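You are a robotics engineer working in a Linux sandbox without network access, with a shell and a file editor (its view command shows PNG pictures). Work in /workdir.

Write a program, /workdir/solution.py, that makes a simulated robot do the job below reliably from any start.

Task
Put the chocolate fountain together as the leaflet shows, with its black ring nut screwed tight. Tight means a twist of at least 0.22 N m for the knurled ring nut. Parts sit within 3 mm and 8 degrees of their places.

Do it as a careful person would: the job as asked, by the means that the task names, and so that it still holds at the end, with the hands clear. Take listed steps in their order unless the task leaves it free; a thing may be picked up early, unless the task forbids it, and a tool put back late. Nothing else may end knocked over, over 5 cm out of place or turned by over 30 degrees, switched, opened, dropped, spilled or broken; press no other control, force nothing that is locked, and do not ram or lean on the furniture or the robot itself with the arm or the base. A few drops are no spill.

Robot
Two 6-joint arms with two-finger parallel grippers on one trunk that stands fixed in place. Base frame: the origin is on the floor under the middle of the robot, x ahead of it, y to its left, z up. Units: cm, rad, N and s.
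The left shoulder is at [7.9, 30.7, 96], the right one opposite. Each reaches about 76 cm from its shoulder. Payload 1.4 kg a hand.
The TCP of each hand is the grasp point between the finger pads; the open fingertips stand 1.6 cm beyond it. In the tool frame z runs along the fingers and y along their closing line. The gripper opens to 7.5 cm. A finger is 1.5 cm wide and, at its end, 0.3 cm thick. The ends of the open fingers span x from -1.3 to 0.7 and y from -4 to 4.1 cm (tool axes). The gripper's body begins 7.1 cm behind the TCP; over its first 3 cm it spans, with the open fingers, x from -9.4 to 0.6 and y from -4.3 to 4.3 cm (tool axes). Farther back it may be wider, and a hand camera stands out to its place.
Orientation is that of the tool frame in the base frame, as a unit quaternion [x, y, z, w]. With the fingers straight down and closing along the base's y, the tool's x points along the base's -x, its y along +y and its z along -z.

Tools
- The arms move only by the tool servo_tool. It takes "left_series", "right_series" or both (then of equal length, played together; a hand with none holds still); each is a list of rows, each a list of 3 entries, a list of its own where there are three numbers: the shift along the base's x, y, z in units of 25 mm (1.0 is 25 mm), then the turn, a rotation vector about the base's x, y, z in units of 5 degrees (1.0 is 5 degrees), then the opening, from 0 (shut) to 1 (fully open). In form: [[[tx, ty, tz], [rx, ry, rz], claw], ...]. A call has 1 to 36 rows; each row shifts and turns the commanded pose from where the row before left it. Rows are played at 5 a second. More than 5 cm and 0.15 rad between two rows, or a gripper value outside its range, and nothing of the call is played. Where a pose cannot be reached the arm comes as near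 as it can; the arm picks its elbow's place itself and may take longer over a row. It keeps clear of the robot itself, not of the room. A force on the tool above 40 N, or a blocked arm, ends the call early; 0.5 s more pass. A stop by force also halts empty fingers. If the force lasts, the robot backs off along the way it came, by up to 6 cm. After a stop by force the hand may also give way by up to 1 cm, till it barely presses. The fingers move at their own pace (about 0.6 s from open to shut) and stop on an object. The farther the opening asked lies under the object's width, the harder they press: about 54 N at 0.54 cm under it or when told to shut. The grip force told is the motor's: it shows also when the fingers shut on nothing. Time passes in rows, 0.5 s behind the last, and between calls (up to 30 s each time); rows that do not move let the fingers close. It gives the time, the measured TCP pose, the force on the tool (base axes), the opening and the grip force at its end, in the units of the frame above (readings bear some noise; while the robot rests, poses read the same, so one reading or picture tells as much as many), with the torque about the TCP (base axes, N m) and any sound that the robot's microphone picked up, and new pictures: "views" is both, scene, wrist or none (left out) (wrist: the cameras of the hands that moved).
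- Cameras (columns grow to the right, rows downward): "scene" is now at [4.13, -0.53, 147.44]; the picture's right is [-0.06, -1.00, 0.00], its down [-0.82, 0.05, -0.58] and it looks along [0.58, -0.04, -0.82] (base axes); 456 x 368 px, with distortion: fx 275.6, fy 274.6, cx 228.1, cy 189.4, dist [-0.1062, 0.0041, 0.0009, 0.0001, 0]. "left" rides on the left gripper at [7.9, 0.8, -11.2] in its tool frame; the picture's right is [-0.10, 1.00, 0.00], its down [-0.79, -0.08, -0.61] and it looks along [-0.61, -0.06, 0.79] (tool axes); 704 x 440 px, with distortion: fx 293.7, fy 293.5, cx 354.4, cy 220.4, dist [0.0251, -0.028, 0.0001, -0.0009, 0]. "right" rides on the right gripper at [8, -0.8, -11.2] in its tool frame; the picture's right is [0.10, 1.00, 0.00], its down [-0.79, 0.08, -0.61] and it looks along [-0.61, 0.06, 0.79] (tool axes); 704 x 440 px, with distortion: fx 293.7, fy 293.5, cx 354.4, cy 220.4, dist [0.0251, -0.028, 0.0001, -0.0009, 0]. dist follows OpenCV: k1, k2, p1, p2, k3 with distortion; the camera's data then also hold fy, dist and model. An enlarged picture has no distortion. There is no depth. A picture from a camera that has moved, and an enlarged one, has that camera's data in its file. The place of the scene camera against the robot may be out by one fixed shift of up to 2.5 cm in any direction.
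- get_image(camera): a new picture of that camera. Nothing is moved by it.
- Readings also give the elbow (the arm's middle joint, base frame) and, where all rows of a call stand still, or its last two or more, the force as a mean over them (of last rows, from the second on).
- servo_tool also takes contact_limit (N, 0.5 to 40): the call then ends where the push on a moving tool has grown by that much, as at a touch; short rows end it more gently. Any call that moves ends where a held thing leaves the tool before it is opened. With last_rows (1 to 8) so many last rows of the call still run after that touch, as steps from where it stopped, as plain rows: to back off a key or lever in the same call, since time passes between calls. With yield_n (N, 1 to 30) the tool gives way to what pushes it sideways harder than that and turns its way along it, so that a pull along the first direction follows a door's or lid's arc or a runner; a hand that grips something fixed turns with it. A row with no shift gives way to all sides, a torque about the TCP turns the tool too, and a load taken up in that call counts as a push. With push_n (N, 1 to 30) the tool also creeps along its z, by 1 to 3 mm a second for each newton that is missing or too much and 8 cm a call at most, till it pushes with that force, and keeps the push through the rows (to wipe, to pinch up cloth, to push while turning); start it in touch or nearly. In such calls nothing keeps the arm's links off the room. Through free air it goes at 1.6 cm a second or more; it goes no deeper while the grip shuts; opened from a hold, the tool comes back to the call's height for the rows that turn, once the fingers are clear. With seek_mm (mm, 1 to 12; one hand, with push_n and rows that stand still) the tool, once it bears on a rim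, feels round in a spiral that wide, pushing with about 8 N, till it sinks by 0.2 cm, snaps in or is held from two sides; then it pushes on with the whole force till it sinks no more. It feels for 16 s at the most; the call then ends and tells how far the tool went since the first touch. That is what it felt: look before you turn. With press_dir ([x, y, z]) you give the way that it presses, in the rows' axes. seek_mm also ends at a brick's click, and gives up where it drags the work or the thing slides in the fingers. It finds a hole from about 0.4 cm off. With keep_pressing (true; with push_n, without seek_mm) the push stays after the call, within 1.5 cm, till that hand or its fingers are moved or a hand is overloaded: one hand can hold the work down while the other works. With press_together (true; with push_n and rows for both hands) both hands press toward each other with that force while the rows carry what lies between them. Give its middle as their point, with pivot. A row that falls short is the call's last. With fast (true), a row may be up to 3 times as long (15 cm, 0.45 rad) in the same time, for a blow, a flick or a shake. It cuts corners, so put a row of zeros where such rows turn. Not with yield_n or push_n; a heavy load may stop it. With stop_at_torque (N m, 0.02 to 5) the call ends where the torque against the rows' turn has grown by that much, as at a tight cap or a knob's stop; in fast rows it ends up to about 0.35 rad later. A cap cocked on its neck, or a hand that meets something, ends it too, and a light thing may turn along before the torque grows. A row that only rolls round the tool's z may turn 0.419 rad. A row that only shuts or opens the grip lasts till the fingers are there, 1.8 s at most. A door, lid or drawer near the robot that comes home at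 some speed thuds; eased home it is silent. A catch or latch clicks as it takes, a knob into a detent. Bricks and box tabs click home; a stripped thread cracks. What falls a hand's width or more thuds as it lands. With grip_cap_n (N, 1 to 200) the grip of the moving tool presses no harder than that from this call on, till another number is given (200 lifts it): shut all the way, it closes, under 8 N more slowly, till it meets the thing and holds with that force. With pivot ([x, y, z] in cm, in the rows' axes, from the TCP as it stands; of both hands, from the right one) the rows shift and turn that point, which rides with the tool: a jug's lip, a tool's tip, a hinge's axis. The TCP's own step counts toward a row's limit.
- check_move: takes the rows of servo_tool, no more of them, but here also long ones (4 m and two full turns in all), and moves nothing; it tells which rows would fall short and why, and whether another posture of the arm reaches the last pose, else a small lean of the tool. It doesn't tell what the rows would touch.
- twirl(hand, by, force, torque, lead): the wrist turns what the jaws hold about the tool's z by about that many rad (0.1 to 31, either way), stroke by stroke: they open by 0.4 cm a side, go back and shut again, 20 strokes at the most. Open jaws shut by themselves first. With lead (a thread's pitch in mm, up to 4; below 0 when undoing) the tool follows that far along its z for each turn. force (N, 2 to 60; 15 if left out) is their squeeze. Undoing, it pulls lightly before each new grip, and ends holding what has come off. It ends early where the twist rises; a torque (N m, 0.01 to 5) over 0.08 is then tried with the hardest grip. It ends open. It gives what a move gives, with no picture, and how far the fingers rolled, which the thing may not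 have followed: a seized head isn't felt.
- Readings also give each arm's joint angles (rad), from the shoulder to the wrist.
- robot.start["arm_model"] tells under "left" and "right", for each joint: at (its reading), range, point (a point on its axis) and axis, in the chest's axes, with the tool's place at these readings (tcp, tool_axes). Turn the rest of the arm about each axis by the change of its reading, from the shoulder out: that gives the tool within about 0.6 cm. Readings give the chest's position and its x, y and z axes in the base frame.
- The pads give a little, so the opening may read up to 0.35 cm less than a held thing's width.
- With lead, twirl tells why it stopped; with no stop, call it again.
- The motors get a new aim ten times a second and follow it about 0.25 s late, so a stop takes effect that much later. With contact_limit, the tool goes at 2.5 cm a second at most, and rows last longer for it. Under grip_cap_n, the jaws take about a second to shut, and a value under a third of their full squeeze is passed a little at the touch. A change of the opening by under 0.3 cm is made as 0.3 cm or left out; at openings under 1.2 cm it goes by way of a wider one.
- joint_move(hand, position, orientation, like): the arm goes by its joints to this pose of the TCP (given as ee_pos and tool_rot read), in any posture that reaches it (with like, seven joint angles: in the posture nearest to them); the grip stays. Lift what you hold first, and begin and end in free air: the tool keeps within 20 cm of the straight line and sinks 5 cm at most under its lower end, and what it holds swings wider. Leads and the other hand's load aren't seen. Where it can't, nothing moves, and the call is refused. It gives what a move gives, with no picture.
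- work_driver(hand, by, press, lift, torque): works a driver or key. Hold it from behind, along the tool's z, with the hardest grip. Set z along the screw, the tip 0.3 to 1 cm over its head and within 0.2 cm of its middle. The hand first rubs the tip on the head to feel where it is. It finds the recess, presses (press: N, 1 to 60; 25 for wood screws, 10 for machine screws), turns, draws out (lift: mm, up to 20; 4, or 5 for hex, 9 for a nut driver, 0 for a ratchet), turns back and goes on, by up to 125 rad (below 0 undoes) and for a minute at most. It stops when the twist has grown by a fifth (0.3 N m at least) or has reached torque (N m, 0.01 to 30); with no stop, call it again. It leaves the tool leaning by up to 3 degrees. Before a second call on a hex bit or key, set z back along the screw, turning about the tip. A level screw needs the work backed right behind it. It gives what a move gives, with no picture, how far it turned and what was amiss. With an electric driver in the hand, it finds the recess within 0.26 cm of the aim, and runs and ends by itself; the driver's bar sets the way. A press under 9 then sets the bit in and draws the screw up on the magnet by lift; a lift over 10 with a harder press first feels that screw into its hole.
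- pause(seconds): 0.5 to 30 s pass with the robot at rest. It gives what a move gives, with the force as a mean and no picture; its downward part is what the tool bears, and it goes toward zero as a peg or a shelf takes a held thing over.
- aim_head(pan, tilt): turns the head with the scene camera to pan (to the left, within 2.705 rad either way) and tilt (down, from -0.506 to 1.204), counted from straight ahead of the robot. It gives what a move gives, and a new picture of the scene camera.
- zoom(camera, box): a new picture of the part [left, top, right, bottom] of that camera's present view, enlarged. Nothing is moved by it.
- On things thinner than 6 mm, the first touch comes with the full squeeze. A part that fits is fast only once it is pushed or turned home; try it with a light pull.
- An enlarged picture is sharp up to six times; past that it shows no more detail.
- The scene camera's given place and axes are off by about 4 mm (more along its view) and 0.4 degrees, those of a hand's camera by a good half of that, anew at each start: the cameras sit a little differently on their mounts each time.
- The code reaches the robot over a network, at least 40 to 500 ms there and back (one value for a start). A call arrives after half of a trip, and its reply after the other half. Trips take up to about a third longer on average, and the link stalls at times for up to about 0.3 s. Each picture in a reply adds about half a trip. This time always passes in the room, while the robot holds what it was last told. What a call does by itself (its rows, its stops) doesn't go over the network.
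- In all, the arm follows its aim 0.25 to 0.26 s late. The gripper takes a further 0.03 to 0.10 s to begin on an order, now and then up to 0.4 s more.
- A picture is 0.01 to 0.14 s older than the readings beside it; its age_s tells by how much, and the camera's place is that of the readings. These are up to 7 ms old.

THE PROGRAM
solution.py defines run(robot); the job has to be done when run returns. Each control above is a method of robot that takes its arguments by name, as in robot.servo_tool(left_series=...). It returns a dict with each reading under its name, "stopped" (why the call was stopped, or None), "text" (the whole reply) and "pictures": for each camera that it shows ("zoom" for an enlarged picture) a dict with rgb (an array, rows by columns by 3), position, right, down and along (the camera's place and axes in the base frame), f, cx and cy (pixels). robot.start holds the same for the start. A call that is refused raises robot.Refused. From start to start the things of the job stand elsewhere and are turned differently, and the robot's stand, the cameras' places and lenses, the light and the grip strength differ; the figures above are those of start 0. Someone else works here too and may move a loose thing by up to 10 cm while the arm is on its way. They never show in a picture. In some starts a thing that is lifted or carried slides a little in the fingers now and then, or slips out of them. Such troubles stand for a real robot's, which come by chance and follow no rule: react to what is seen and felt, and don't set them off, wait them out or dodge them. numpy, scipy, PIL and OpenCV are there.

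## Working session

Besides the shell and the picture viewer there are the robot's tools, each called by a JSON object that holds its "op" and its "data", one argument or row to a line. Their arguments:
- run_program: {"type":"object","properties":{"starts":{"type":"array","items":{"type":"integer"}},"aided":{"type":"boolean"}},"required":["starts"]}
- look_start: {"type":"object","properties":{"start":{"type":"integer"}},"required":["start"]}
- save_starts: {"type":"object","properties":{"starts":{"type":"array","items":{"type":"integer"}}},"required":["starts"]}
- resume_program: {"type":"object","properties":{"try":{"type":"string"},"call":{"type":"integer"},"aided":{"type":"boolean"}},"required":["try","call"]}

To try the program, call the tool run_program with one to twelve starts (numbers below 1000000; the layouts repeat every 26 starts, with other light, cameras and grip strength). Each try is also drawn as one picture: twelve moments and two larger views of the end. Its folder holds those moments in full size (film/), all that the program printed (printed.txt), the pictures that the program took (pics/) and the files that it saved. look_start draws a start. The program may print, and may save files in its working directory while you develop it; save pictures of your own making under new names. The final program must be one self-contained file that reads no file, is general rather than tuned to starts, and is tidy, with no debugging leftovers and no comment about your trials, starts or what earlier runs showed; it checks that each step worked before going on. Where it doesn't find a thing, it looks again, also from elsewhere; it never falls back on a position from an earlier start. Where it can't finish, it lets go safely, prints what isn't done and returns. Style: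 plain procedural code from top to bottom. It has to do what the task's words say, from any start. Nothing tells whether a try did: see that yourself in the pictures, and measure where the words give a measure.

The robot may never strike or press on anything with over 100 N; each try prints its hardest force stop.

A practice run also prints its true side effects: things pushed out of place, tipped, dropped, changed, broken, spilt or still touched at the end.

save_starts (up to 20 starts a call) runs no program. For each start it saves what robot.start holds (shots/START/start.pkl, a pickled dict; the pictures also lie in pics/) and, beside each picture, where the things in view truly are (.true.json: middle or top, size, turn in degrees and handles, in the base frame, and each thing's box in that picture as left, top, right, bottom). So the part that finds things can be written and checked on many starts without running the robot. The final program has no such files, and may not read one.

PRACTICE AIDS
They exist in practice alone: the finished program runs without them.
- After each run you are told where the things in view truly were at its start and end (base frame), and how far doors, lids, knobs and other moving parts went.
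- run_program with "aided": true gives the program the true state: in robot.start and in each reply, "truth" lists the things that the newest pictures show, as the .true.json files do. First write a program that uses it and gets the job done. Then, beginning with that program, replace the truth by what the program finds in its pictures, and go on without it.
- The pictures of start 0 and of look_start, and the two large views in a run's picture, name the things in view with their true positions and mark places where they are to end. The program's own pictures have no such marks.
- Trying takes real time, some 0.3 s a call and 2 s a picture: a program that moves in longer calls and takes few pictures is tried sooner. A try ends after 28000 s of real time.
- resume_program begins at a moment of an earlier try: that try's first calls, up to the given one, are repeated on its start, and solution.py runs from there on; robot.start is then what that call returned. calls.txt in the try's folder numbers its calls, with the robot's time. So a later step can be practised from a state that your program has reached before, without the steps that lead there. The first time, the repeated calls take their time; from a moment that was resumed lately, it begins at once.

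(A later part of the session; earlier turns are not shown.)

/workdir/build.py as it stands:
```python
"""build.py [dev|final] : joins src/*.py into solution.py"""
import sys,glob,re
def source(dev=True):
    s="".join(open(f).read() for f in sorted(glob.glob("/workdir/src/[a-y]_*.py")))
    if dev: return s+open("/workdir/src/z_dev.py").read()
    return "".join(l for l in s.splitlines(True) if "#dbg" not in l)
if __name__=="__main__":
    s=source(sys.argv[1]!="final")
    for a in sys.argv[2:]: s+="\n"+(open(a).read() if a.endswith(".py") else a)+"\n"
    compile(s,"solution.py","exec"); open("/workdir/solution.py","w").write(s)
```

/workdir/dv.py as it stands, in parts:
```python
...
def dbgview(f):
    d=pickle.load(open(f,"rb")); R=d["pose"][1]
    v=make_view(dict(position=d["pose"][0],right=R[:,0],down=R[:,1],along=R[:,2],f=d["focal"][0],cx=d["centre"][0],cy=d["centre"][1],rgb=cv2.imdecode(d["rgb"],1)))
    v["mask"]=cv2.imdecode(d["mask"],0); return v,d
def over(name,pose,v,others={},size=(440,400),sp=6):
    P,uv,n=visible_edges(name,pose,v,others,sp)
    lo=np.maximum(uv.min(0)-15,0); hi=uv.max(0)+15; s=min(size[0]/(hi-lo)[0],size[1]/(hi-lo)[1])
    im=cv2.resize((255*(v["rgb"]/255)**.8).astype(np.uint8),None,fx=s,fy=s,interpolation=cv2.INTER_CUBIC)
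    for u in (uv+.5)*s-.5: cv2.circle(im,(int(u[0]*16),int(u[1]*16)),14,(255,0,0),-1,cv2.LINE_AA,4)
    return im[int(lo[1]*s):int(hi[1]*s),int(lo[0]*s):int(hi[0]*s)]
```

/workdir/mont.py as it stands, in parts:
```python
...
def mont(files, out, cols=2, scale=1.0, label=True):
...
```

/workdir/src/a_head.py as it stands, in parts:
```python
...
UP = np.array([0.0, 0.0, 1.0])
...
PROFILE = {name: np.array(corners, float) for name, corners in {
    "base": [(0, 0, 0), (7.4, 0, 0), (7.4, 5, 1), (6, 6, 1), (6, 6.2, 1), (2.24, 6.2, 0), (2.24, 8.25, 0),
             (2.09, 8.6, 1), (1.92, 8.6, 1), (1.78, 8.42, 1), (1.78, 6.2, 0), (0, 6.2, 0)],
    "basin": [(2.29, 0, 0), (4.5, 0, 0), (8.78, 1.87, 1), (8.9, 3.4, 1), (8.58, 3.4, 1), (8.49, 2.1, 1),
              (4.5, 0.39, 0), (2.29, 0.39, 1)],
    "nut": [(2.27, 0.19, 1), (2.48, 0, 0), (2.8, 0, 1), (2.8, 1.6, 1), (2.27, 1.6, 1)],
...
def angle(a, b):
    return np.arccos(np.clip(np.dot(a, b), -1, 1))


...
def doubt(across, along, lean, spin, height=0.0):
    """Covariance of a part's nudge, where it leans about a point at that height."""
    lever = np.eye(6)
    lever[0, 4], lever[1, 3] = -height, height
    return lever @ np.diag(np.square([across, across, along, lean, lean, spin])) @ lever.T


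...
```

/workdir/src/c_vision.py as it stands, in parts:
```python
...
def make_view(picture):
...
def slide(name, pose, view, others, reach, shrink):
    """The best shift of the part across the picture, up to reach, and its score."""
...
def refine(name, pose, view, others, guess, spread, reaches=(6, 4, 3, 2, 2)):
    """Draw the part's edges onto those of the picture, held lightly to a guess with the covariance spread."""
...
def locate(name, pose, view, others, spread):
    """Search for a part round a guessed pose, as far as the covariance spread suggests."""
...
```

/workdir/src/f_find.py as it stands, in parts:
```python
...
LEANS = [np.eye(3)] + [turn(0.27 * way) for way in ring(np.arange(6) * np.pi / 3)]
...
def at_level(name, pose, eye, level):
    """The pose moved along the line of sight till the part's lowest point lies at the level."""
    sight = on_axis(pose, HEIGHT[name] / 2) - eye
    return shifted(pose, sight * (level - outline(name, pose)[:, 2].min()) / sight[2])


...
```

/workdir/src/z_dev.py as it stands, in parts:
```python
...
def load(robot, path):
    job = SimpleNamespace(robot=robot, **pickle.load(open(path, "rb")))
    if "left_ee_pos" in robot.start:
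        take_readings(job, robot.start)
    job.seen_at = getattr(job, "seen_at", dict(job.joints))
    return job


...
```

```bash
cd /workdir; cat src/h_steps.py src/z_dev.py; cat e8.py
```

```text
# ---------------------------------------------------------------- the steps

TWIST = 0.4  # N m as read, which includes up to 0.1 of friction


def other_hand(hand):
    return HANDS[hand == "left"]


def assembly(job):
    """The base and what sits on it, from the top down."""
    return [name for name in PROFILE if name == "base" or job.parent[name] == "base"][::-1]


def calibrate(job, hand):
    """Look at the base and the parts round it, to learn the errors of the arm."""
    base = pose_of(job, "base")[0]
    away = unit((base - shoulder(hand)) * (1, 1, 0))
    for short in range(10, 40, 4):
        tool = base - short * away + 24 * UP, tool_axes(np.arctan2(away[1], away[0]), 0.1 + short / 60)
        if read_joints(job, hand, tool)[1] > 0.25:
            travel(job, hand, tool)
            if "base" in look(job, hand, ["base", "basin", "large tier", "medium tier", "small tier", "column"]):
                return
    raise Trouble(f"the {hand} camera does not see the base")


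def take(job, name):
    """Grip a part and lift it a little. Gives the hand that holds it."""
    look(job, "scene", [name])
    _, hand, grip, heading, *rest = plan_grip(job, name, seat_pose(job, name), SEAT[name][1] - SEAT[name][0] + 2)
    note(job, "take", name, hand, np.round(rest, 2), round(heading, 2))  #dbg
    park(job, other_hand(hand))
    job.claw[hand] = opening(name) / 7.5
    travel(job, hand, backed(tool_for(pose_of(job, name), grip, heading), 7))
    look(job, hand, [name])
    settle(job, hand, backed(tool_for(pose_of(job, name), grip, heading), 3), 0.2)
    look(job, hand, [name])
    settle(job, hand, tool_for(pose_of(job, name), grip, heading))
    set_claw(job, hand, 0)
    note(job, "grip", job.width[hand], job.reply[hand + "_gripper_force"])  #dbg
    put(job, name, hand, compose(invert(pose_of(job, hand)), pose_of(job, name)), doubt(0.2, 0.15, 0.04, 0.04, GRIP[name][0]))
    glide(job, hand, shifted(pose_of(job, hand), 3 * pose_of(job, name)[1][:, 2]))
    look(job, hand, [name])
    note_grip(job, name, grip)  #dbg
    return hand


def line_up(job, hand, name):
    """Bring the held part just over what it goes onto. Gives the heading of the tool."""
    rise = SEAT[name][1] - SEAT[name][0]
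    grip = invert(local_pose(job, name))
    heading = best_heading(job, hand, name, grip, seat_pose(job, name), rise + 2, surroundings(job))[1]
    travel(job, hand, tool_for(raised(seat_pose(job, name), rise + 3), grip, heading))
    job.cov[SLOT[name], SLOT[name]] += doubt(0.05, 0.05, 0.02, 0.02, GRIP[name][0])
    for gap in (1.0, 0.5, 0.5):
        stack = assembly(job)
        look(job, "scene", [name] + stack)
        look(job, hand, [name] + stack, [name, stack[0]])
        note_grip(job, name, grip)  #dbg
        note(job, "off", np.round(twist_to(seat_pose(job, name), upright(pose_of(job, name), 0))[:3], 2))  #dbg
        settle(job, hand, tool_for(raised(seat_pose(job, name), rise + gap), invert(local_pose(job, name)), heading), 0.05)
    return heading


def lower(job, hand, name, heading):
    """Lower the held part onto its seat, till it stays behind the command."""
    seat, grip = seat_pose(job, name), invert(local_pose(job, name))
    aim = inward(seat, pose_of(job, name)[0])[2]
    trail = [(aim, aim)]
    while True:
        step = 0.4 if aim < 3 or aim > SEAT[name][1] - SEAT[name][0] - 1 else 1.5
        glide(job, hand, tool_for(raised(seat, aim - step), grip, heading), tool_for(raised(seat, aim), grip, heading))
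        aim -= step
        height = inward(seat, pose_of(job, name)[0])[2]
        note(job, "lower", "aim %.2f" % aim, np.round(inward(seat, pose_of(job, name)[0]), 2).tolist(), job.reply[hand + "_mean force"], job.reply[hand + "_torque"])  #dbg
        pressed = max((old_aim - aim) - (old_height - height) for old_aim, old_height in trail[-3:])
        trail.append((aim, height))
        if pressed > 0.6 or aim < -2.5:
            break
    glide(job, hand, tool_for(raised(seat, aim + pressed), grip, heading), tool_for(raised(seat, aim), grip, heading))
    return height


def let_go(job, hand, name):
    pose = compose(invert(pose_of(job, "base")), pose_of(job, name))
    set_claw(job, hand, opening(name))
    put(job, name, "base", (pose[0] * UP, swing(pose[1][:, 2], UP) @ pose[1]), doubt(0.04, 0.3, 0.015, 0.05))
    glide(job, hand, backed(pose_of(job, hand), 5))
    look(job, hand, assembly(job), [name])
    note(job, "seated", name, np.round(local_pose(job, name)[0], 2), np.round(np.degrees(local_pose(job, name)[1][:2, 2]), 1))  #dbg


def swivel(job, hand, pose, grip, first, last, sink=0.0, **options):
    """Swing the hand round a part's axis from one heading to another."""
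    shares = np.linspace(0, 1, int(np.ceil(abs(last - first) / 0.135 + 1e-6)) + 1)
    tools = [tool_for(raised(pose, -sink * share), grip, first + share * (last - first)) for share in shares]
    aims = [arm_chain(hand, read_joints(job, hand, tool)[0])[1] for tool in tools]
    return play(job, hand, aims[1:], start=aims[0], **options)


def swing_range(job, hand, name, grip, pose, heading):
    """The headings, counter-clockwise end first, between which the hand can swing round a part."""
    obstacles, ends = surroundings(job, name), []
    for way in (0.1, -0.1):
        end = heading
        while abs(end - heading) < 1.35 and merit(job, hand, name, grip, pose, end + way, 1, obstacles) > 0.7:
            end += way
        ends.append(end)
    return ends


def firm_up(job, hand, pose, grip):
    """Turn the nut on in small steps. Gives the greatest twist felt."""
    heading, most = heading_of(pose_of(job, hand)[1]), 0.0
    for step in range(8):
        swivel(job, hand, pose, grip, heading - 0.03 * step, heading - 0.03 * (step + 1))
        most = max(most, job.reply[hand + "_torque"][2])
        rep(job, hand, "firm")  #dbg
        if most > TWIST:
            break
    return most


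def screw_nut(job, hand):
    """Turn the held nut down the thread, stroke by stroke, till it is tight."""
    heading, pose, grip = heading_of(pose_of(job, hand)[1]), pose_of(job, "nut"), invert(local_pose(job, "nut"))
    pose = raised(pose_of(job, "base"), inward(pose_of(job, "base"), pose[0])[2])
    first, last = swing_range(job, hand, "nut", grip, pose, heading)
    note(job, "range", round(first, 2), round(last, 2))  #dbg
    swivel(job, hand, pose, grip, heading, last, 0.25)
    grip = grip_pose("nut", angle(grip[1][:, 2], -UP), 0)
    for _ in range(40):
        height = inward(pose_of(job, "base"), pose[0])[2]
        set_claw(job, hand, 7.2)
        put(job, "nut", "base", (height * UP, np.eye(3)), doubt(0.03, 0.15, 0.01, 0.5))
        swivel(job, hand, pose, grip, heading_of(pose_of(job, hand)[1]), first)
        look(job, hand, ["nut", "base", "basin"], ["nut"])
        pose = raised(pose_of(job, "base"), local_pose(job, "nut")[0][2])
        settle(job, hand, tool_for(pose, grip, first), 0.15)
        set_claw(job, hand, 0)
        free = swivel(job, hand, pose, grip, first, last, 0.06, stop_at_torque=0.18)
        rep(job, hand, "turn z %.2f" % (local_pose(job, "nut")[0][2] - SEAT["nut"][0]))  #dbg
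        if not free and firm_up(job, hand, pose, grip) > TWIST:
            break
    set_claw(job, hand, 7.2)
    put(job, "nut", "base", (local_pose(job, "nut")[0][2] * UP, np.eye(3)), doubt(0.03, 0.15, 0.01, 0.5))
    put(job, "base", None, pose_of(job, "base"), doubt(0.4, 0.1, 0.005, 0.003))
    glide(job, hand, backed(pose_of(job, hand), 4))
    look(job, hand, ["nut", "base", "basin"], ["nut"])
    note(job, "seated nut", np.round(local_pose(job, "nut")[0], 2))  #dbg


def mount(job, name):
    hand = take(job, name)
    heading = line_up(job, hand, name)
    lower(job, hand, name, heading)
    if name == "nut":
        screw_nut(job, hand)
    else:
        let_go(job, hand, name)


import os, pickle, time
NAMES = {"fountain base": "base", "fountain basin": "basin", "knurled ring nut": "nut", "fountain auger": "auger", "fountain column": "column",
         "large fountain tier": "large tier", "medium fountain tier": "medium tier", "small fountain tier": "small tier", "fountain crown": "crown"}
DBG = dict(n=0, moves=False, truth={})


def note(job, *words):
    print("%5.0f" % job.reply["time_s"], *words)


def note_move(job, hand, last, rows):
    if DBG["moves"] or job.reply["stopped"]:
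        e = twist_to(last, job.read[hand])
        note(job, "   move", hand[0], rows, np.round(job.read[hand][0] - last[0], 2), np.round(np.degrees(e[3:]), 1), job.reply[hand + "_contact_force"], job.reply["stopped"] or "")
    for line in job.reply["text"].split("\n"):
        if not line.startswith(("time_s", "left_", "right_", "chest", "head", "left joints", "right joints")) and line.strip():
            note(job, "   TEXT", line[:200])


def note_grip(job, name, grip):
    real = invert(local_pose(job, name))
    real = compose(upright((np.zeros(3), np.eye(3)), heading_of(grip[1]) - heading_of(real[1])), real)
    note(job, "in hand", np.round(real[0] - grip[0], 2), np.round(np.degrees(turn_vector(real[1] @ grip[1].T)), 1))


def note_match(job, camera, name, view, match, others, ok):
    if not match["count"]:
        return
    key = id(view)
    if DBG.get("key") is not view:
        DBG["n"] += 1
        DBG["key"] = view
        im = (255 * (view["rgb"] / 255) ** 0.8).astype(np.uint8)[..., ::-1].copy()
        im[view["mask"] > 0] = im[view["mask"] > 0] * 0.75 + np.array([50, 0, 0])
        DBG["im"] = im
        os.makedirs("dbg", exist_ok=True)
        pickle.dump(dict(camera=camera, pose=view["pose"], focal=view["focal"], centre=view["centre"], rgb=cv2.imencode(".png", view["rgb"])[1], mask=cv2.imencode(".png", view["mask"])[1],
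                         parts={n: pose_of(job, n) for n in job.anchor}, parent=dict(job.parent), name=name, guess=job.was), open("dbg/%03d.pkl" % DBG["n"], "wb"))
        print("%5.0f" % job.reply["time_s"], "look %d %s:" % (DBG["n"], camera[0]), end="")
    else:
        print("          ", end="")
    for u in visible_edges(name, match["pose"], view, others, 8)[1]:
        cv2.circle(DBG["im"], (int(u[0] * 16), int(u[1] * 16)), 14, (0, 255, 0) if ok else (0, 0, 255), -1, cv2.LINE_AA, 4)
    os.makedirs("dbg", exist_ok=True)
    cv2.imwrite("dbg/%03d.jpg" % DBG["n"], DBG["im"])
    t = twist_to(job.was, match["pose"])
    print(" %s s%.2f n%d odd%.1f d%.2f %.1fdeg %s" % (name[:5], match["score"], match["count"], job.odd, np.linalg.norm(t[:3]), np.degrees(np.linalg.norm(t[3:5])), "" if ok else "REJECTED"))


def check_found(job):
    T = {NAMES[t["name"]]: t for t in job.robot.get_image(camera="scene").get("truth", []) if t["name"] in NAMES}
    E = {n: on_axis(pose_of(job, n), HEIGHT[n] / 2) - T[n]["centre"] for n in T if n in job.anchor}
    if E:
        m = np.median(list(E.values()), 0)
        note(job, "FOUND off", np.round(m, 1), *["%s %.1f%s" % (n[:5], np.linalg.norm(e - m), "/t%.0f-%d" % (np.degrees(angle(pose_of(job, n)[1][:, 2], UP)), T[n]["tilt"]) if T[n]["tilt"] or angle(pose_of(job, n)[1][:, 2], UP) > .03 else "") for n, e in E.items()])


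def save(job, tag):
    d = dict(vars(job))
    d.pop("robot")
    d["lens"] = {k: {a: b for a, b in v.items() if a not in ("image", "rgb")} for k, v in d["lens"].items()}
    pickle.dump(d, open("job_%s.pkl" % tag.replace(" ", ""), "wb"))
    note(job, "SAVED", tag)


def load(robot, path):
    job = SimpleNamespace(robot=robot, **pickle.load(open(path, "rb")))
    if "left_ee_pos" in robot.start:
        take_readings(job, robot.start)
    job.seen_at = getattr(job, "seen_at", dict(job.joints))
    return job


def truths(job):
    out = {NAMES[t["name"]]: t for t in job.robot.get_image(camera="scene")["truth"] if t["name"] in NAMES}
    note(job, "TRUTH", *["%s %s t%s y%s" % (n[:5], t["centre"], t["tilt"], t["yaw"]) for n, t in out.items() if n == "base" or job.parent[n]])
    return out


def rep(job, hand, tag, name="nut"):
    note(job, tag, "h %.3f" % heading_of(pose_of(job, hand)[1]), np.round(inward(seat_pose(job, name), pose_of(job, name)[0]), 2), job.reply.get(hand + "_mean force", job.reply[hand + "_contact_force"]), job.reply[hand + "_torque"], job.width[hand])
def run(robot):
    job = new_job(robot)
    unfold(job)
    t0 = time.time()
    try:
        find_all(job)
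    except Trouble as t:
        print(t)
    sys_out = job.reply["time_s"]
    check_found(job)
    print(" " * 2400 + "took %.0f" % (time.time() - t0))
```

```bash
cd /workdir; cat runs/019_start11/printed.txt | cut -c1-400 | head -40; ls runs/019_start11/pics | head -60; cat dv.py mont.py t12.py; nproc
```

```text
    8 hits base 0.46 (56,14) base 0.45 (56,14) base 0.32 (49,32)
    8 look 1 s: base s0.55 n518 odd0.4 d0.14 0.3deg 
    8 hits basin 0.75 (58,38) nut 0.49 (39,38) nut 0.39 (80,4) nut 0.31 (66,-8) auger 0.46 (51,-19) auger 0.46 (52,-20) colum 0.50 (77,-18) colum 0.31 (25,-26) large 0.64 (64,-7) large 0.62 (64,-7) mediu 0.51 (38,-1) mediu 0.28 (43,-16) mediu 0.26 (55,36) small 0.49 (43,-16) small 0.30 (79,4) small 0.28 (55,36) crown 0.34 (81,4)
    8 look 2 s: basin s0.83 n499 odd0.1 d0.04 0.1deg 
    8 look 3 s: large s0.70 n300 odd0.2 d0.14 0.2deg 
    8 look 4 s: mediu s0.61 n325 odd0.1 d0.05 0.3deg 
    8 look 5 s: colum s0.56 n147 odd1.1 d0.77 0.0deg 
    8 look 6 s: small s0.49 n244 odd0.2 d0.11 0.3deg 
    8 look 7 s: nut s0.49 n158 odd1.1 d0.81 0.3deg 
    8 look 8 s: auger s0.48 n264 odd1.2 d0.80 0.2deg 
    8 look 9 s: crown s0.29 n158 odd0.0 d0.35 8.4deg REJECTED
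   42 hits crown 0.32 (81,3) crown 0.29 (79,19) crown 0.25 (38,37)
   42 look 10 s: crown s0.26 n148 odd0.0 d0.42 7.9deg REJECTED
   42 look 11 s: crown s0.29 n146 odd0.0 d0.45 7.3deg REJECTED
   52 hits crown 0.33 (81,4) crown 0.26 (79,19)
   52 look 12 s: crown s0.29 n158 odd0.0 d0.32 7.4deg REJECTED
   52 look 13 s: crown s0.29 n156 odd0.0 d0.70 11.9deg REJECTED
   62 hits crown 0.35 (81,3) crown 0.28 (79,19)
   62 look 14 s: crown s0.26 n163 odd0.0 d0.13 7.8deg REJECTED
   62 look 15 s: crown s0.25 n158 odd0.0 d1.00 1.1deg REJECTED
   72 hits crown 0.33 (81,4)
   72 look 16 s: crown s0.29 n139 odd0.0 d0.53 6.2deg REJECTED
not found: crown
   72 FOUND off [0.4 0.4 1.5] base 0.3 basin 0.2 auger 0.5 colum 0.7 large 0.0 mediu 0.1/t9-9 small 0.1 nut 0.3
                                                                                                                                                                                                                                                                                                                                                                                                                
000_left.json
000_left.png
000_right.json
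000_right.png
000_scene.json
000_scene.png
004_zoom.json
004_zoom.png
005_zoom.json
005_zoom.png
006_zoom.json
006_zoom.png
007_zoom.json
007_zoom.png
008_zoom.json
008_zoom.png
009_zoom.json
009_zoom.png
010_zoom.json
010_zoom.png
011_zoom.json
011_zoom.png
012_zoom.json
012_zoom.png
013_zoom.json
013_zoom.png
014_zoom.json
014_zoom.png
015_zoom.json
015_zoom.png
016_zoom.json
016_zoom.png
017_zoom.json
017_zoom.png
018_zoom.json
018_zoom.png
019_zoom.json
019_zoom.png
020_zoom.json
020_zoom.png
022_zoom.json
022_zoom.png
024_zoom.json
024_zoom.png
025_zoom.json
025_zoom.png
026_zoom.json
026_zoom.png
027_zoom.json
027_zoom.png
028_zoom.json
028_zoom.png
029_zoom.json
029_zoom.png
030_zoom.json
030_zoom.png
031_scene.json
031_scene.png
032_zoom.json
032_zoom.png
import build,json,pickle,time
exec(build.source())
from mont import mont
def dbgview(f):
    d=pickle.load(open(f,"rb")); R=d["pose"][1]
    v=make_view(dict(position=d["pose"][0],right=R[:,0],down=R[:,1],along=R[:,2],f=d["focal"][0],cx=d["centre"][0],cy=d["centre"][1],rgb=cv2.imdecode(d["rgb"],1)))
    v["mask"]=cv2.imdecode(d["mask"],0); return v,d
def over(name,pose,v,others={},size=(440,400),sp=6):
    P,uv,n=visible_edges(name,pose,v,others,sp)
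    lo=np.maximum(uv.min(0)-15,0); hi=uv.max(0)+15; s=min(size[0]/(hi-lo)[0],size[1]/(hi-lo)[1])
    im=cv2.resize((255*(v["rgb"]/255)**.8).astype(np.uint8),None,fx=s,fy=s,interpolation=cv2.INTER_CUBIC)
    for u in (uv+.5)*s-.5: cv2.circle(im,(int(u[0]*16),int(u[1]*16)),14,(255,0,0),-1,cv2.LINE_AA,4)
    return im[int(lo[1]*s):int(hi[1]*s),int(lo[0]*s):int(hi[0]*s)]
import sys
from PIL import Image, ImageDraw
def mont(files, out, cols=2, scale=1.0, label=True):
    ims=[Image.open(f).convert("RGB") if isinstance(f,str) else Image.fromarray(f) for f in files]
    ims=[im.resize((int(im.width*scale),int(im.height*scale)),Image.LANCZOS) for im in ims]
    w=max(i.width for i in ims);h=max(i.height for i in ims)
    rows=(len(ims)+cols-1)//cols
    M=Image.new("RGB",(w*cols,h*rows))
    for k,im in enumerate(ims):
        M.paste(im,((k%cols)*w,(k//cols)*h))
        if label and isinstance(files[k],str):
            ImageDraw.Draw(M).text(((k%cols)*w+3,(k//cols)*h+3),"/".join(files[k].split("/")[-3:]),fill=(255,255,0))
    M.save(out)
if __name__=="__main__":
    mont(sys.argv[4:],sys.argv[1],int(sys.argv[2]),float(sys.argv[3]))
exec(open("dv.py").read())
F=pickle.load(open("tmp/fits0.pkl","rb"))
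V={"large tier":["016_start0/dbg/002","016_start0/dbg/003","017_start0/dbg/001"],"medium tier":["017_start0/dbg/00%d"%i for i in (2,5,6,7,8)],"small tier":["017_start0/dbg/%03d"%i for i in (3,9,10)]}
def prof(p):
    R,Rb,band,b1,b2,j,ro,ri=p
    c=lambda s,b:(R+(ro-R)*s,band+(j-band)*s+b,0)
    return np.array([(Rb-.3,0,0),(Rb,0,1),(R,band,1),c(1/3,b1),c(2/3,b2),(ro,j,1),(ro,4.2,1),(ri,4.2,1),(ri,1.15,0),(2.17,.9,0),(2.17,1.8,0)])
out=[]
for n in V:
    R=RADIUS[n]; p=np.array([R,R,.42,.1,.1,2.27,2.17,1.79]); PROFILE[n]=prof(p); M=[]
    for f in V[n]:
        v,d=dbgview("runs/"+f+".pkl"); M.append([v,locate(n,d["guess"],v,{},doubt(.7,.7,.14 if n[0]=="s" else .03,.01))["pose"]])
    for run,tag,nn,scene,pic,f,r,t in F:
        if nn==n and (scene or " zoom" in tag):
            v=make_view(pic); m=locate(n,(f["pos"] if scene else np.array(t["centre"])-UP*2.1,np.eye(3)),v,{},doubt(1,1,.03+np.radians(t["tilt"])/1.5,.01)); M.append([v,m["pose"]])
    def total(): return [refine(n,q,v,{},q,doubt(1,1,.1,.01),(3,2,2)) for v,q in M]
    for k in (2,1,1,.5,.5):
        for i,st in enumerate((.02,.02,.03,.03,.03,.03,.01,.01)):
            sc=[]
            for s in (-1,0,1):
                q=p.copy(); q[i]+=s*k*st; PROFILE[n]=prof(q); sc.append(np.mean([m["score"] for m in total()]))
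            p[i]+=(np.argmax(sc)-1)*k*st; PROFILE[n]=prof(p)
        for e,m in zip(M,total()): e[1]=m["pose"]
    print(n,np.round(p,3),np.round([m["score"] for m in total()],2))
    out+=[over(n,M[i][1],M[i][0],size=(660,330)) for i in ((0,1) if n[0]=="l" else (1,2))]
mont(out,"tmp/a.png",2,1)
2
```

```bash
cd /workdir; python mont.py tmp/a.png 4 0.8 $(ls runs/019_start11/pics/0{04,05,06,07,08,09,10,11,12,13,14,15}_zoom.png); ls shots/11/pics shots/11; python -c "
import json;d=json.load(open('shots/11/pics/000_scene.true.json'))
for t in (d if isinstance(d,list) else d['things']): print(t)" | cut -c1-260
```

```text
shots/11:
pics
start.pkl

shots/11/pics:
000_left.json
000_left.png
000_left.true.json
000_right.json
000_right.png
000_right.true.json
000_scene.json
000_scene.png
000_scene.true.json
{'name': 'fountain base', 'centre': [56.1, 13.6, 78.3], 'size': [14.8, 15.7, 8.6], 'yaw': 92.0, 'tilt': 0, 'foot_top_z': [74.0, 82.6], 'box': [205, 134, 247, 174]}
{'name': 'fountain basin', 'centre': [57.9, 37.9, 76.7], 'size': [17.8, 17.8, 3.4], 'yaw': 78.0, 'tilt': 0, 'foot_top_z': [75.0, 78.4], 'box': [136, 119, 171, 157]}
{'name': 'fountain auger', 'centre': [51.4, -19.8, 82.8], 'size': [2.6, 2.6, 15.7], 'yaw': -90.0, 'tilt': 0, 'foot_top_z': [75.0, 90.7], 'box': [318, 154, 339, 186]}
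{'name': 'fountain column', 'centre': [76.6, -18.3, 82.1], 'size': [4.3, 4.3, 16.2], 'yaw': 100.0, 'tilt': 0, 'foot_top_z': [74.0, 90.2], 'box': [311, 94, 336, 134]}
{'name': 'large fountain tier', 'centre': [63.9, -7.4, 77.1], 'size': [12.4, 12.4, 4.2], 'yaw': 16.0, 'tilt': 0, 'foot_top_z': [75.0, 79.2], 'box': [270, 136, 304, 163]}
{'name': 'medium fountain tier', 'centre': [37.4, -1.1, 76.9], 'size': [10.0, 10.0, 4.2], 'yaw': 139.0, 'tilt': 9, 'foot_top_z': [73.8, 79.9], 'box': [244, 196, 276, 226]}
{'name': 'small fountain tier', 'centre': [42.4, -16.8, 77.1], 'size': [7.8, 7.8, 4.2], 'yaw': 101.0, 'tilt': 0, 'foot_top_z': [75.0, 79.2], 'box': [298, 194, 323, 217]}
{'name': 'fountain crown', 'centre': [43.5, 55.8, 76.3], 'size': [5.6, 5.6, 3.2], 'yaw': -141.0, 'tilt': 21, 'foot_top_z': [73.4, 79.1], 'box': [91, 154, 109, 171]}
{'name': 'knurled ring nut', 'centre': [38.1, 37.7, 75.8], 'size': [5.8, 5.8, 1.6], 'yaw': 162.0, 'tilt': 0, 'foot_top_z': [75.0, 76.6], 'box': [133, 177, 151, 195]}
{'name': 'green draining board', 'centre': [50.2, 43.3, 74.5], 'size': [25.0, 30.0, 1.0], 'yaw': -77.0, 'tilt': 0, 'foot_top_z': [74.0, 75.0], 'box': [98, 125, 176, 194]}
{'name': 'green peg board', 'centre': [49.9, -12.3, 75.3], 'size': [25.0, 30.0, 2.6], 'yaw': -90.0, 'tilt': 0, 'foot_top_z': [74.0, 76.6], 'box': [255, 144, 335, 234]}
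```

View /workdir/tmp/a.png

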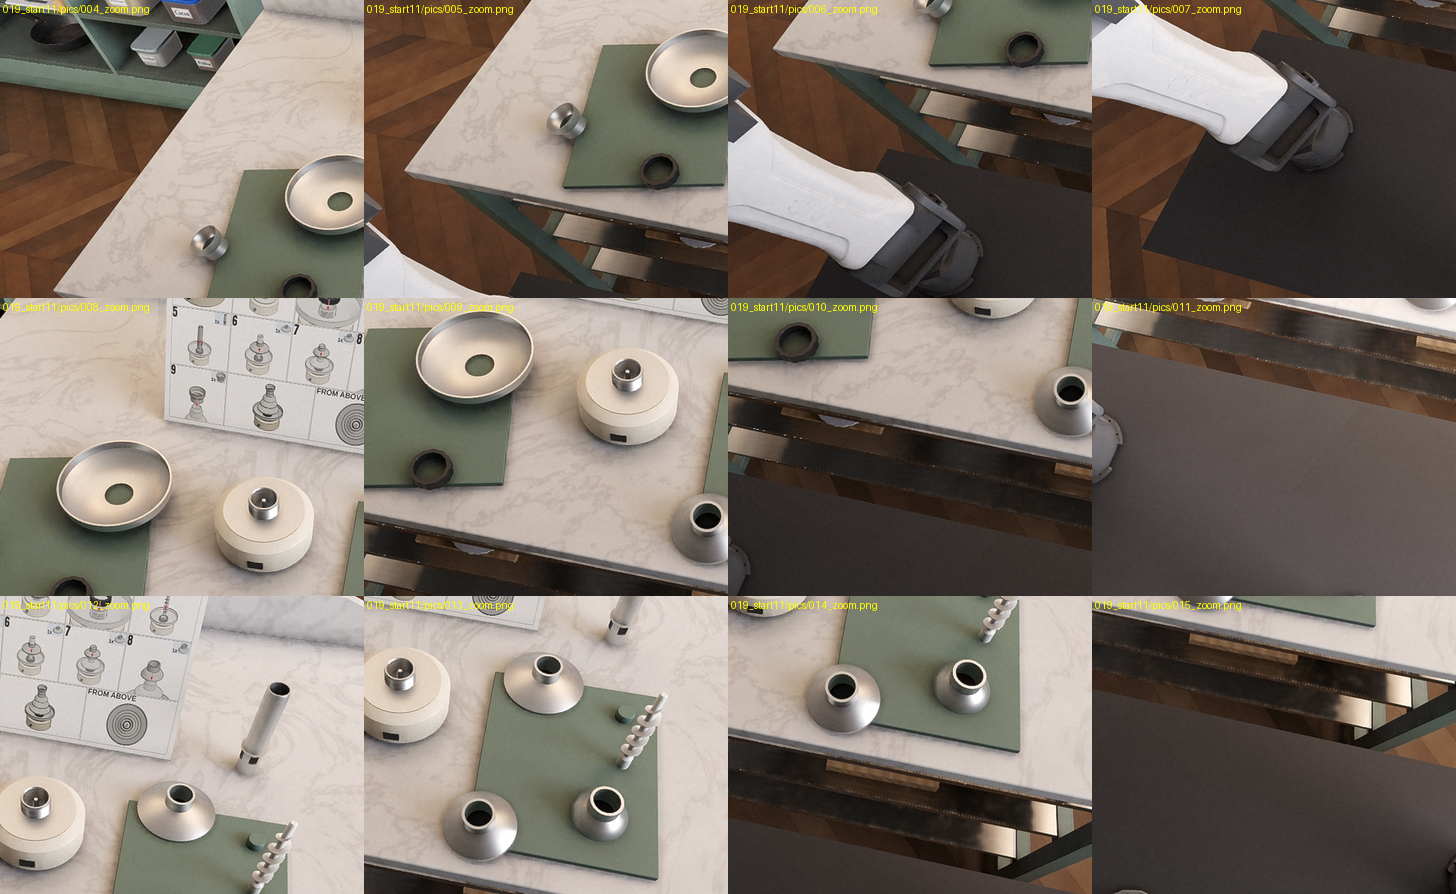

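```bash
cd /workdir; cat runs/019_start11/pics/005_zoom.json | head -30; cat > t13.py <<'E'
exec(open("dv.py").read())
from PIL import Image
def pic(f):
    d=json.load(open(f[:-4]+".json")); d["rgb"]=np.array(Image.open(f).convert("RGB")); return d
v=make_view(pic("runs/019_start11/pics/005_zoom.png"))
t=np.array([43.5,55.8,76.3])+[.4,.4,1.5]
m=locate("crown",(t-1.6*UP,np.eye(3)),v,{},doubt(1,1,.2,.003,1.6))
print(m["score"],m["pose"][0],np.degrees(angle(m["pose"][1][:,2],UP)))
for R in LEANS:
    g=at_level("crown",(t-2.3*UP,R),v["pose"][0],76.0)
    s,p=slide("crown",g,v,{},3.6,2); print(round(s,2),np.round(p[0],1))
out=[over("crown",m["pose"],v)]
import glob
for f in sorted(glob.glob("runs/018_start0/dbg/*.pkl")):
    v,d=dbgview(f)
    if d["name"]=="crown":
        m=locate("crown",d["parts"]["crown"],v,{},doubt(.2,.2,.03,.003,1.6)); print(f,d["camera"],round(m["score"],2)); out.append(over("crown",m["pose"],v))
mont(out,"tmp/a.png",4,1)
E
python t13.py
```

```text
{"position": [3.25, 1.69, 146.72], "right": [0.2098, -0.9778, 0.0], "down": [-0.8443, -0.1811, -0.5044], "along": [0.4931, 0.1058, -0.8635], "f": 656.5, "cx": 598.6, "cy": 225.0, "age_s": 0.024}0.412875650642783 [44.09518172 55.57245125 76.14904205] 21.39889009012787
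0.19 [44.2 55.4 76.3]
0.19 [43.5 55.4 76.7]
0.15 [42.5 54.9 76.1]
0.17 [43.8 55.  76.8]
0.31 [43.5 55.1 76.7]
0.25 [43.8 55.2 76.8]
0.18 [43.8 55.  76.8]
runs/018_start0/dbg/034.pkl scene 0.76
runs/018_start0/dbg/035.pkl left 0.78
runs/018_start0/dbg/036.pkl left 0.73
runs/018_start0/dbg/037.pkl left 0.67
runs/018_start0/dbg/038.pkl scene 0.43
runs/018_start0/dbg/039.pkl left 0.62
runs/018_start0/dbg/040.pkl scene 0.38
runs/018_start0/dbg/041.pkl left 0.6
runs/018_start0/dbg/042.pkl scene 0.29
runs/018_start0/dbg/043.pkl left 0.61
runs/018_start0/dbg/044.pkl left 0.58
runs/018_start0/dbg/045.pkl scene 0.58
```

View /workdir/tmp/a.png

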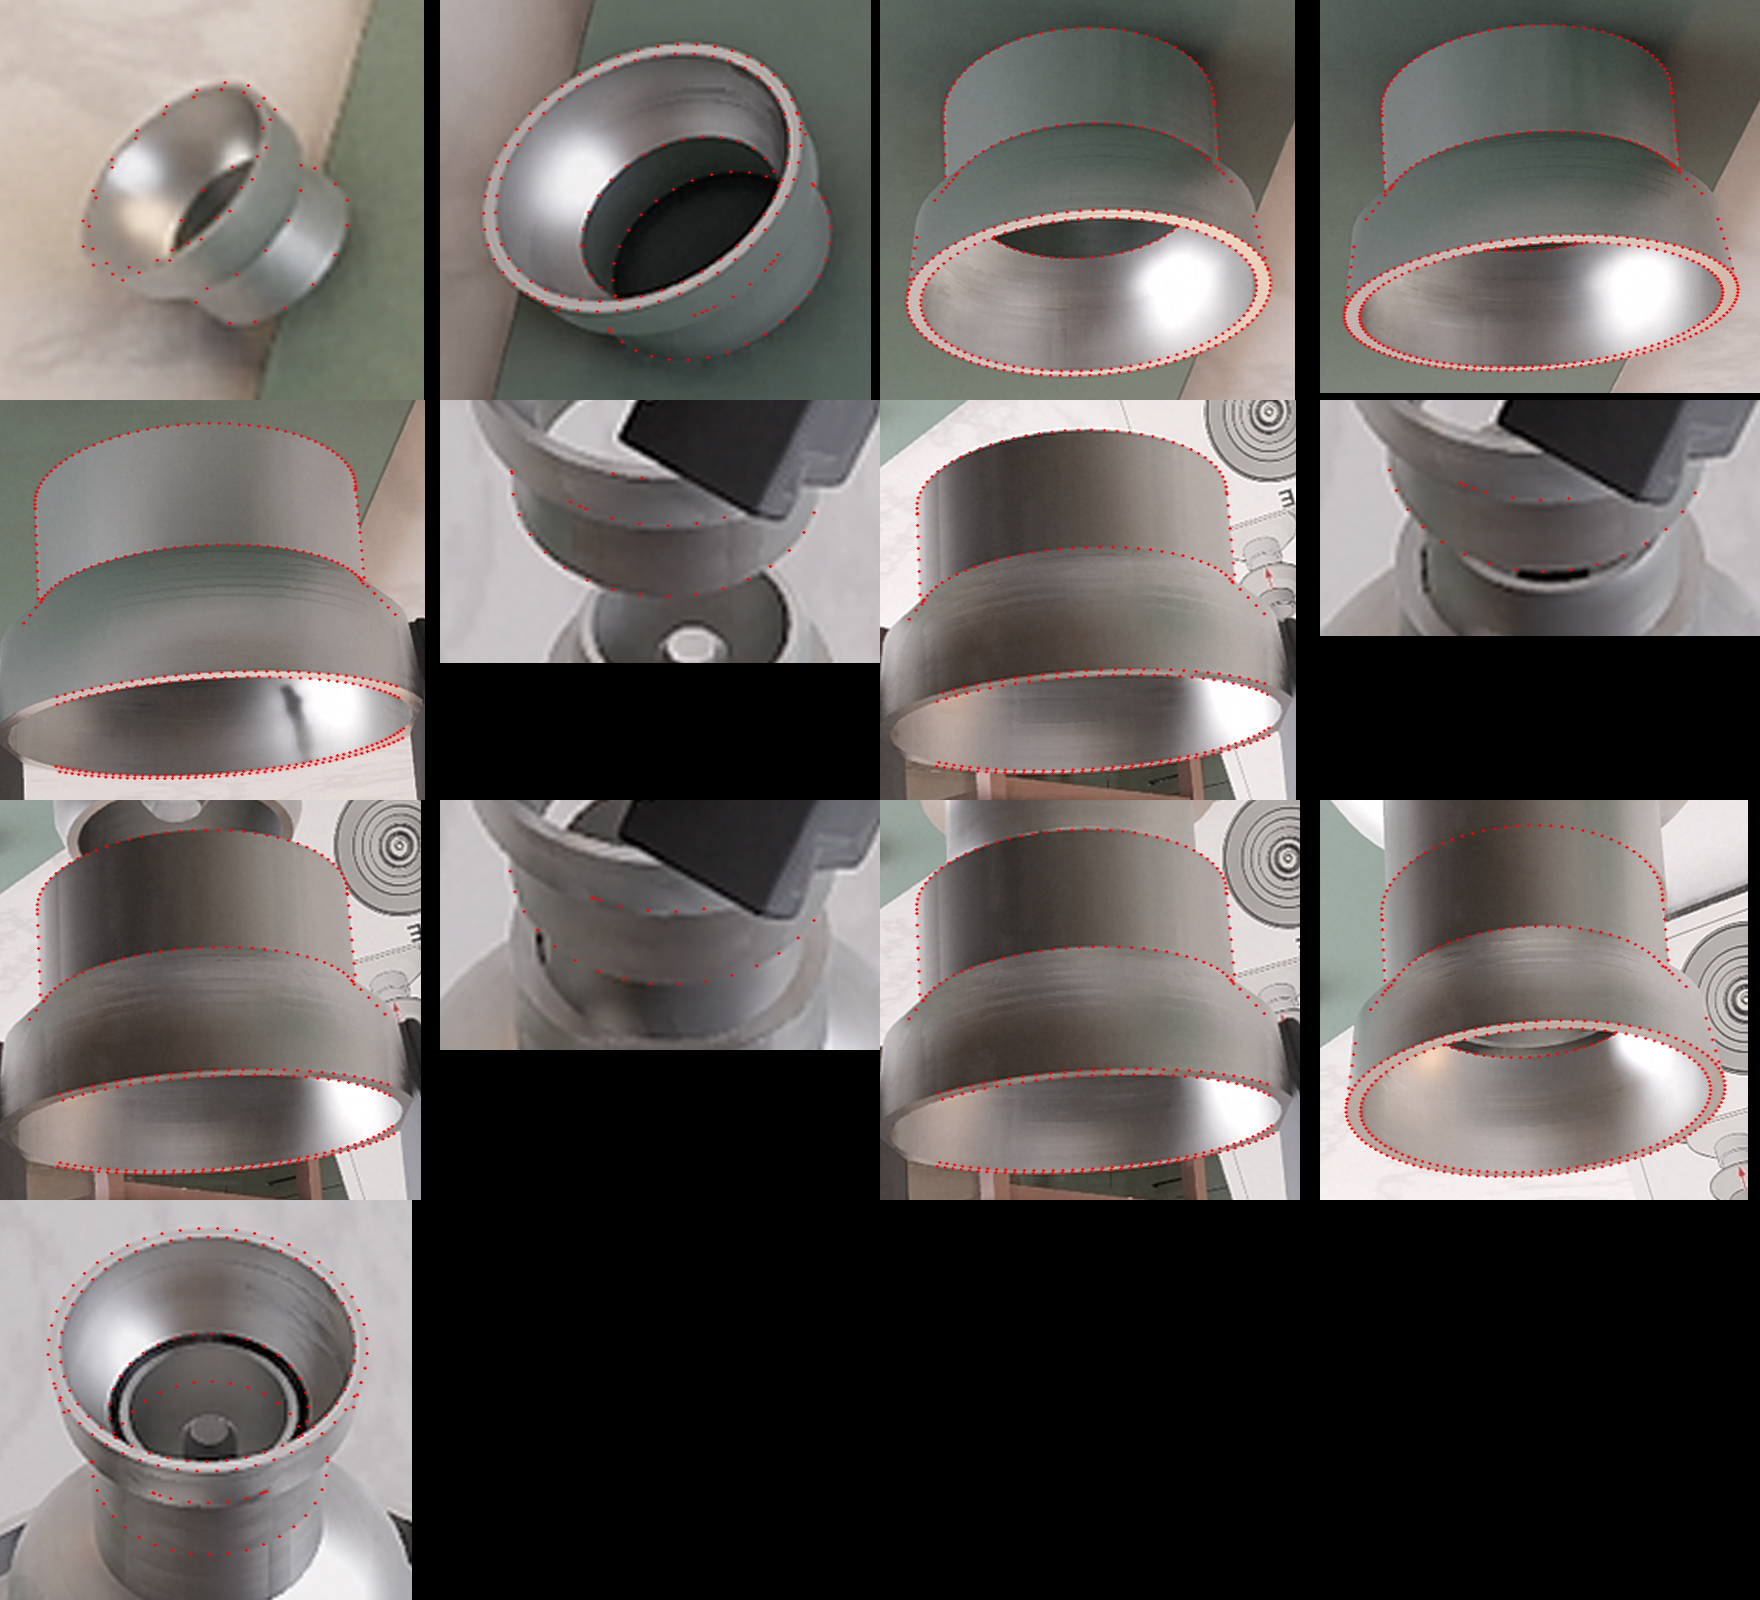

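```bash
cd /workdir; cat > t14.py <<'E'
exec(open("dv.py").read())
n="crown"
def prof(p):
    r0,h1,r2,h2,R,ri,rb,hb=p
    return np.array([(rb,.15,1),(r0,0,1),(r0,h1,1),(r2,h2,0),(R,3.2,1),(ri,3.2,1),(rb,hb,1)])
p=np.array([2.15,1.5,2.78,2.3,2.8,2.59,1.78,1.5]); PROFILE[n]=prof(p); M=[]
for i in (34,35,36,37,39,41,44,45):
    v,d=dbgview("runs/018_start0/dbg/%03d.pkl"%i); 
    if d["camera"]!="scene": v["mask"][:]=0
    M.append([v,locate(n,d["parts"]["crown"],v,{},doubt(.2,.2,.03,.003,1.6))["pose"]])
def total(): return [refine(n,q,v,{},q,doubt(1,1,.1,.01),(3,2,2)) for v,q in M]
for k in (2,2,1,1,.5,.5):
    for i,st in enumerate((.01,.02,.02,.04,.0,.01,.01,.02)):
        sc=[]
        for s in (0,-1,1):
            q=p.copy(); q[i]+=s*k*st; PROFILE[n]=prof(q); sc.append(np.mean([m["score"] for m in total()]))
        p[i]+=(0,-1,1)[np.argmax(sc)]*k*st; PROFILE[n]=prof(p)
    for e,m in zip(M,total()): e[1]=m["pose"]
print(n,np.round(p,3),np.round([m["score"] for m in total()],2))
mont([over(n,M[i][1],M[i][0],size=(560,440)) for i in (1,2,4)],"tmp/a.png",3,1)
E
python t14.py
```

```text
crown [2.15 1.5  2.87 2.22 2.8  2.59 1.78 1.5 ] [0.8  0.82 0.75 0.63 0.61 0.57 0.6  0.62]
```

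View /workdir/tmp/a.png

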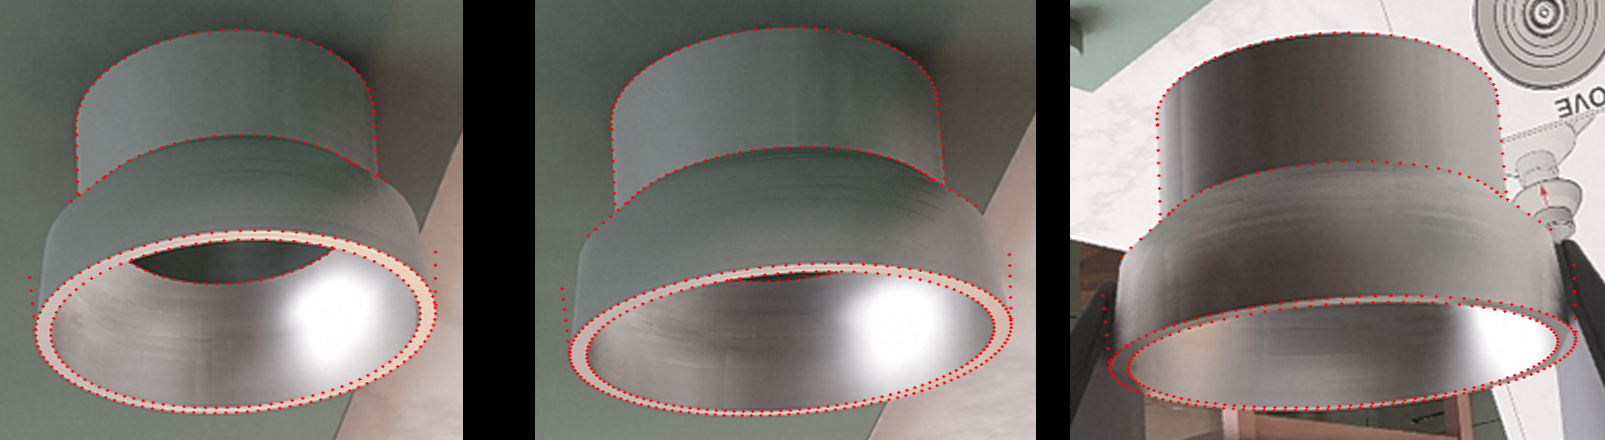

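```bash
cd /workdir; sed -i 's/(r2,h2,0)/(r2,h2,1)/; s/p=np.array(\[2.15,1.5,2.78,2.3/p=np.array([2.15,1.5,2.66,2.0/' t14.py; python t14.py
```

```text
crown [2.15 1.5  2.65 2.   2.8  2.59 1.78 1.5 ] [0.77 0.78 0.7  0.6  0.57 0.54 0.57 0.65]
```

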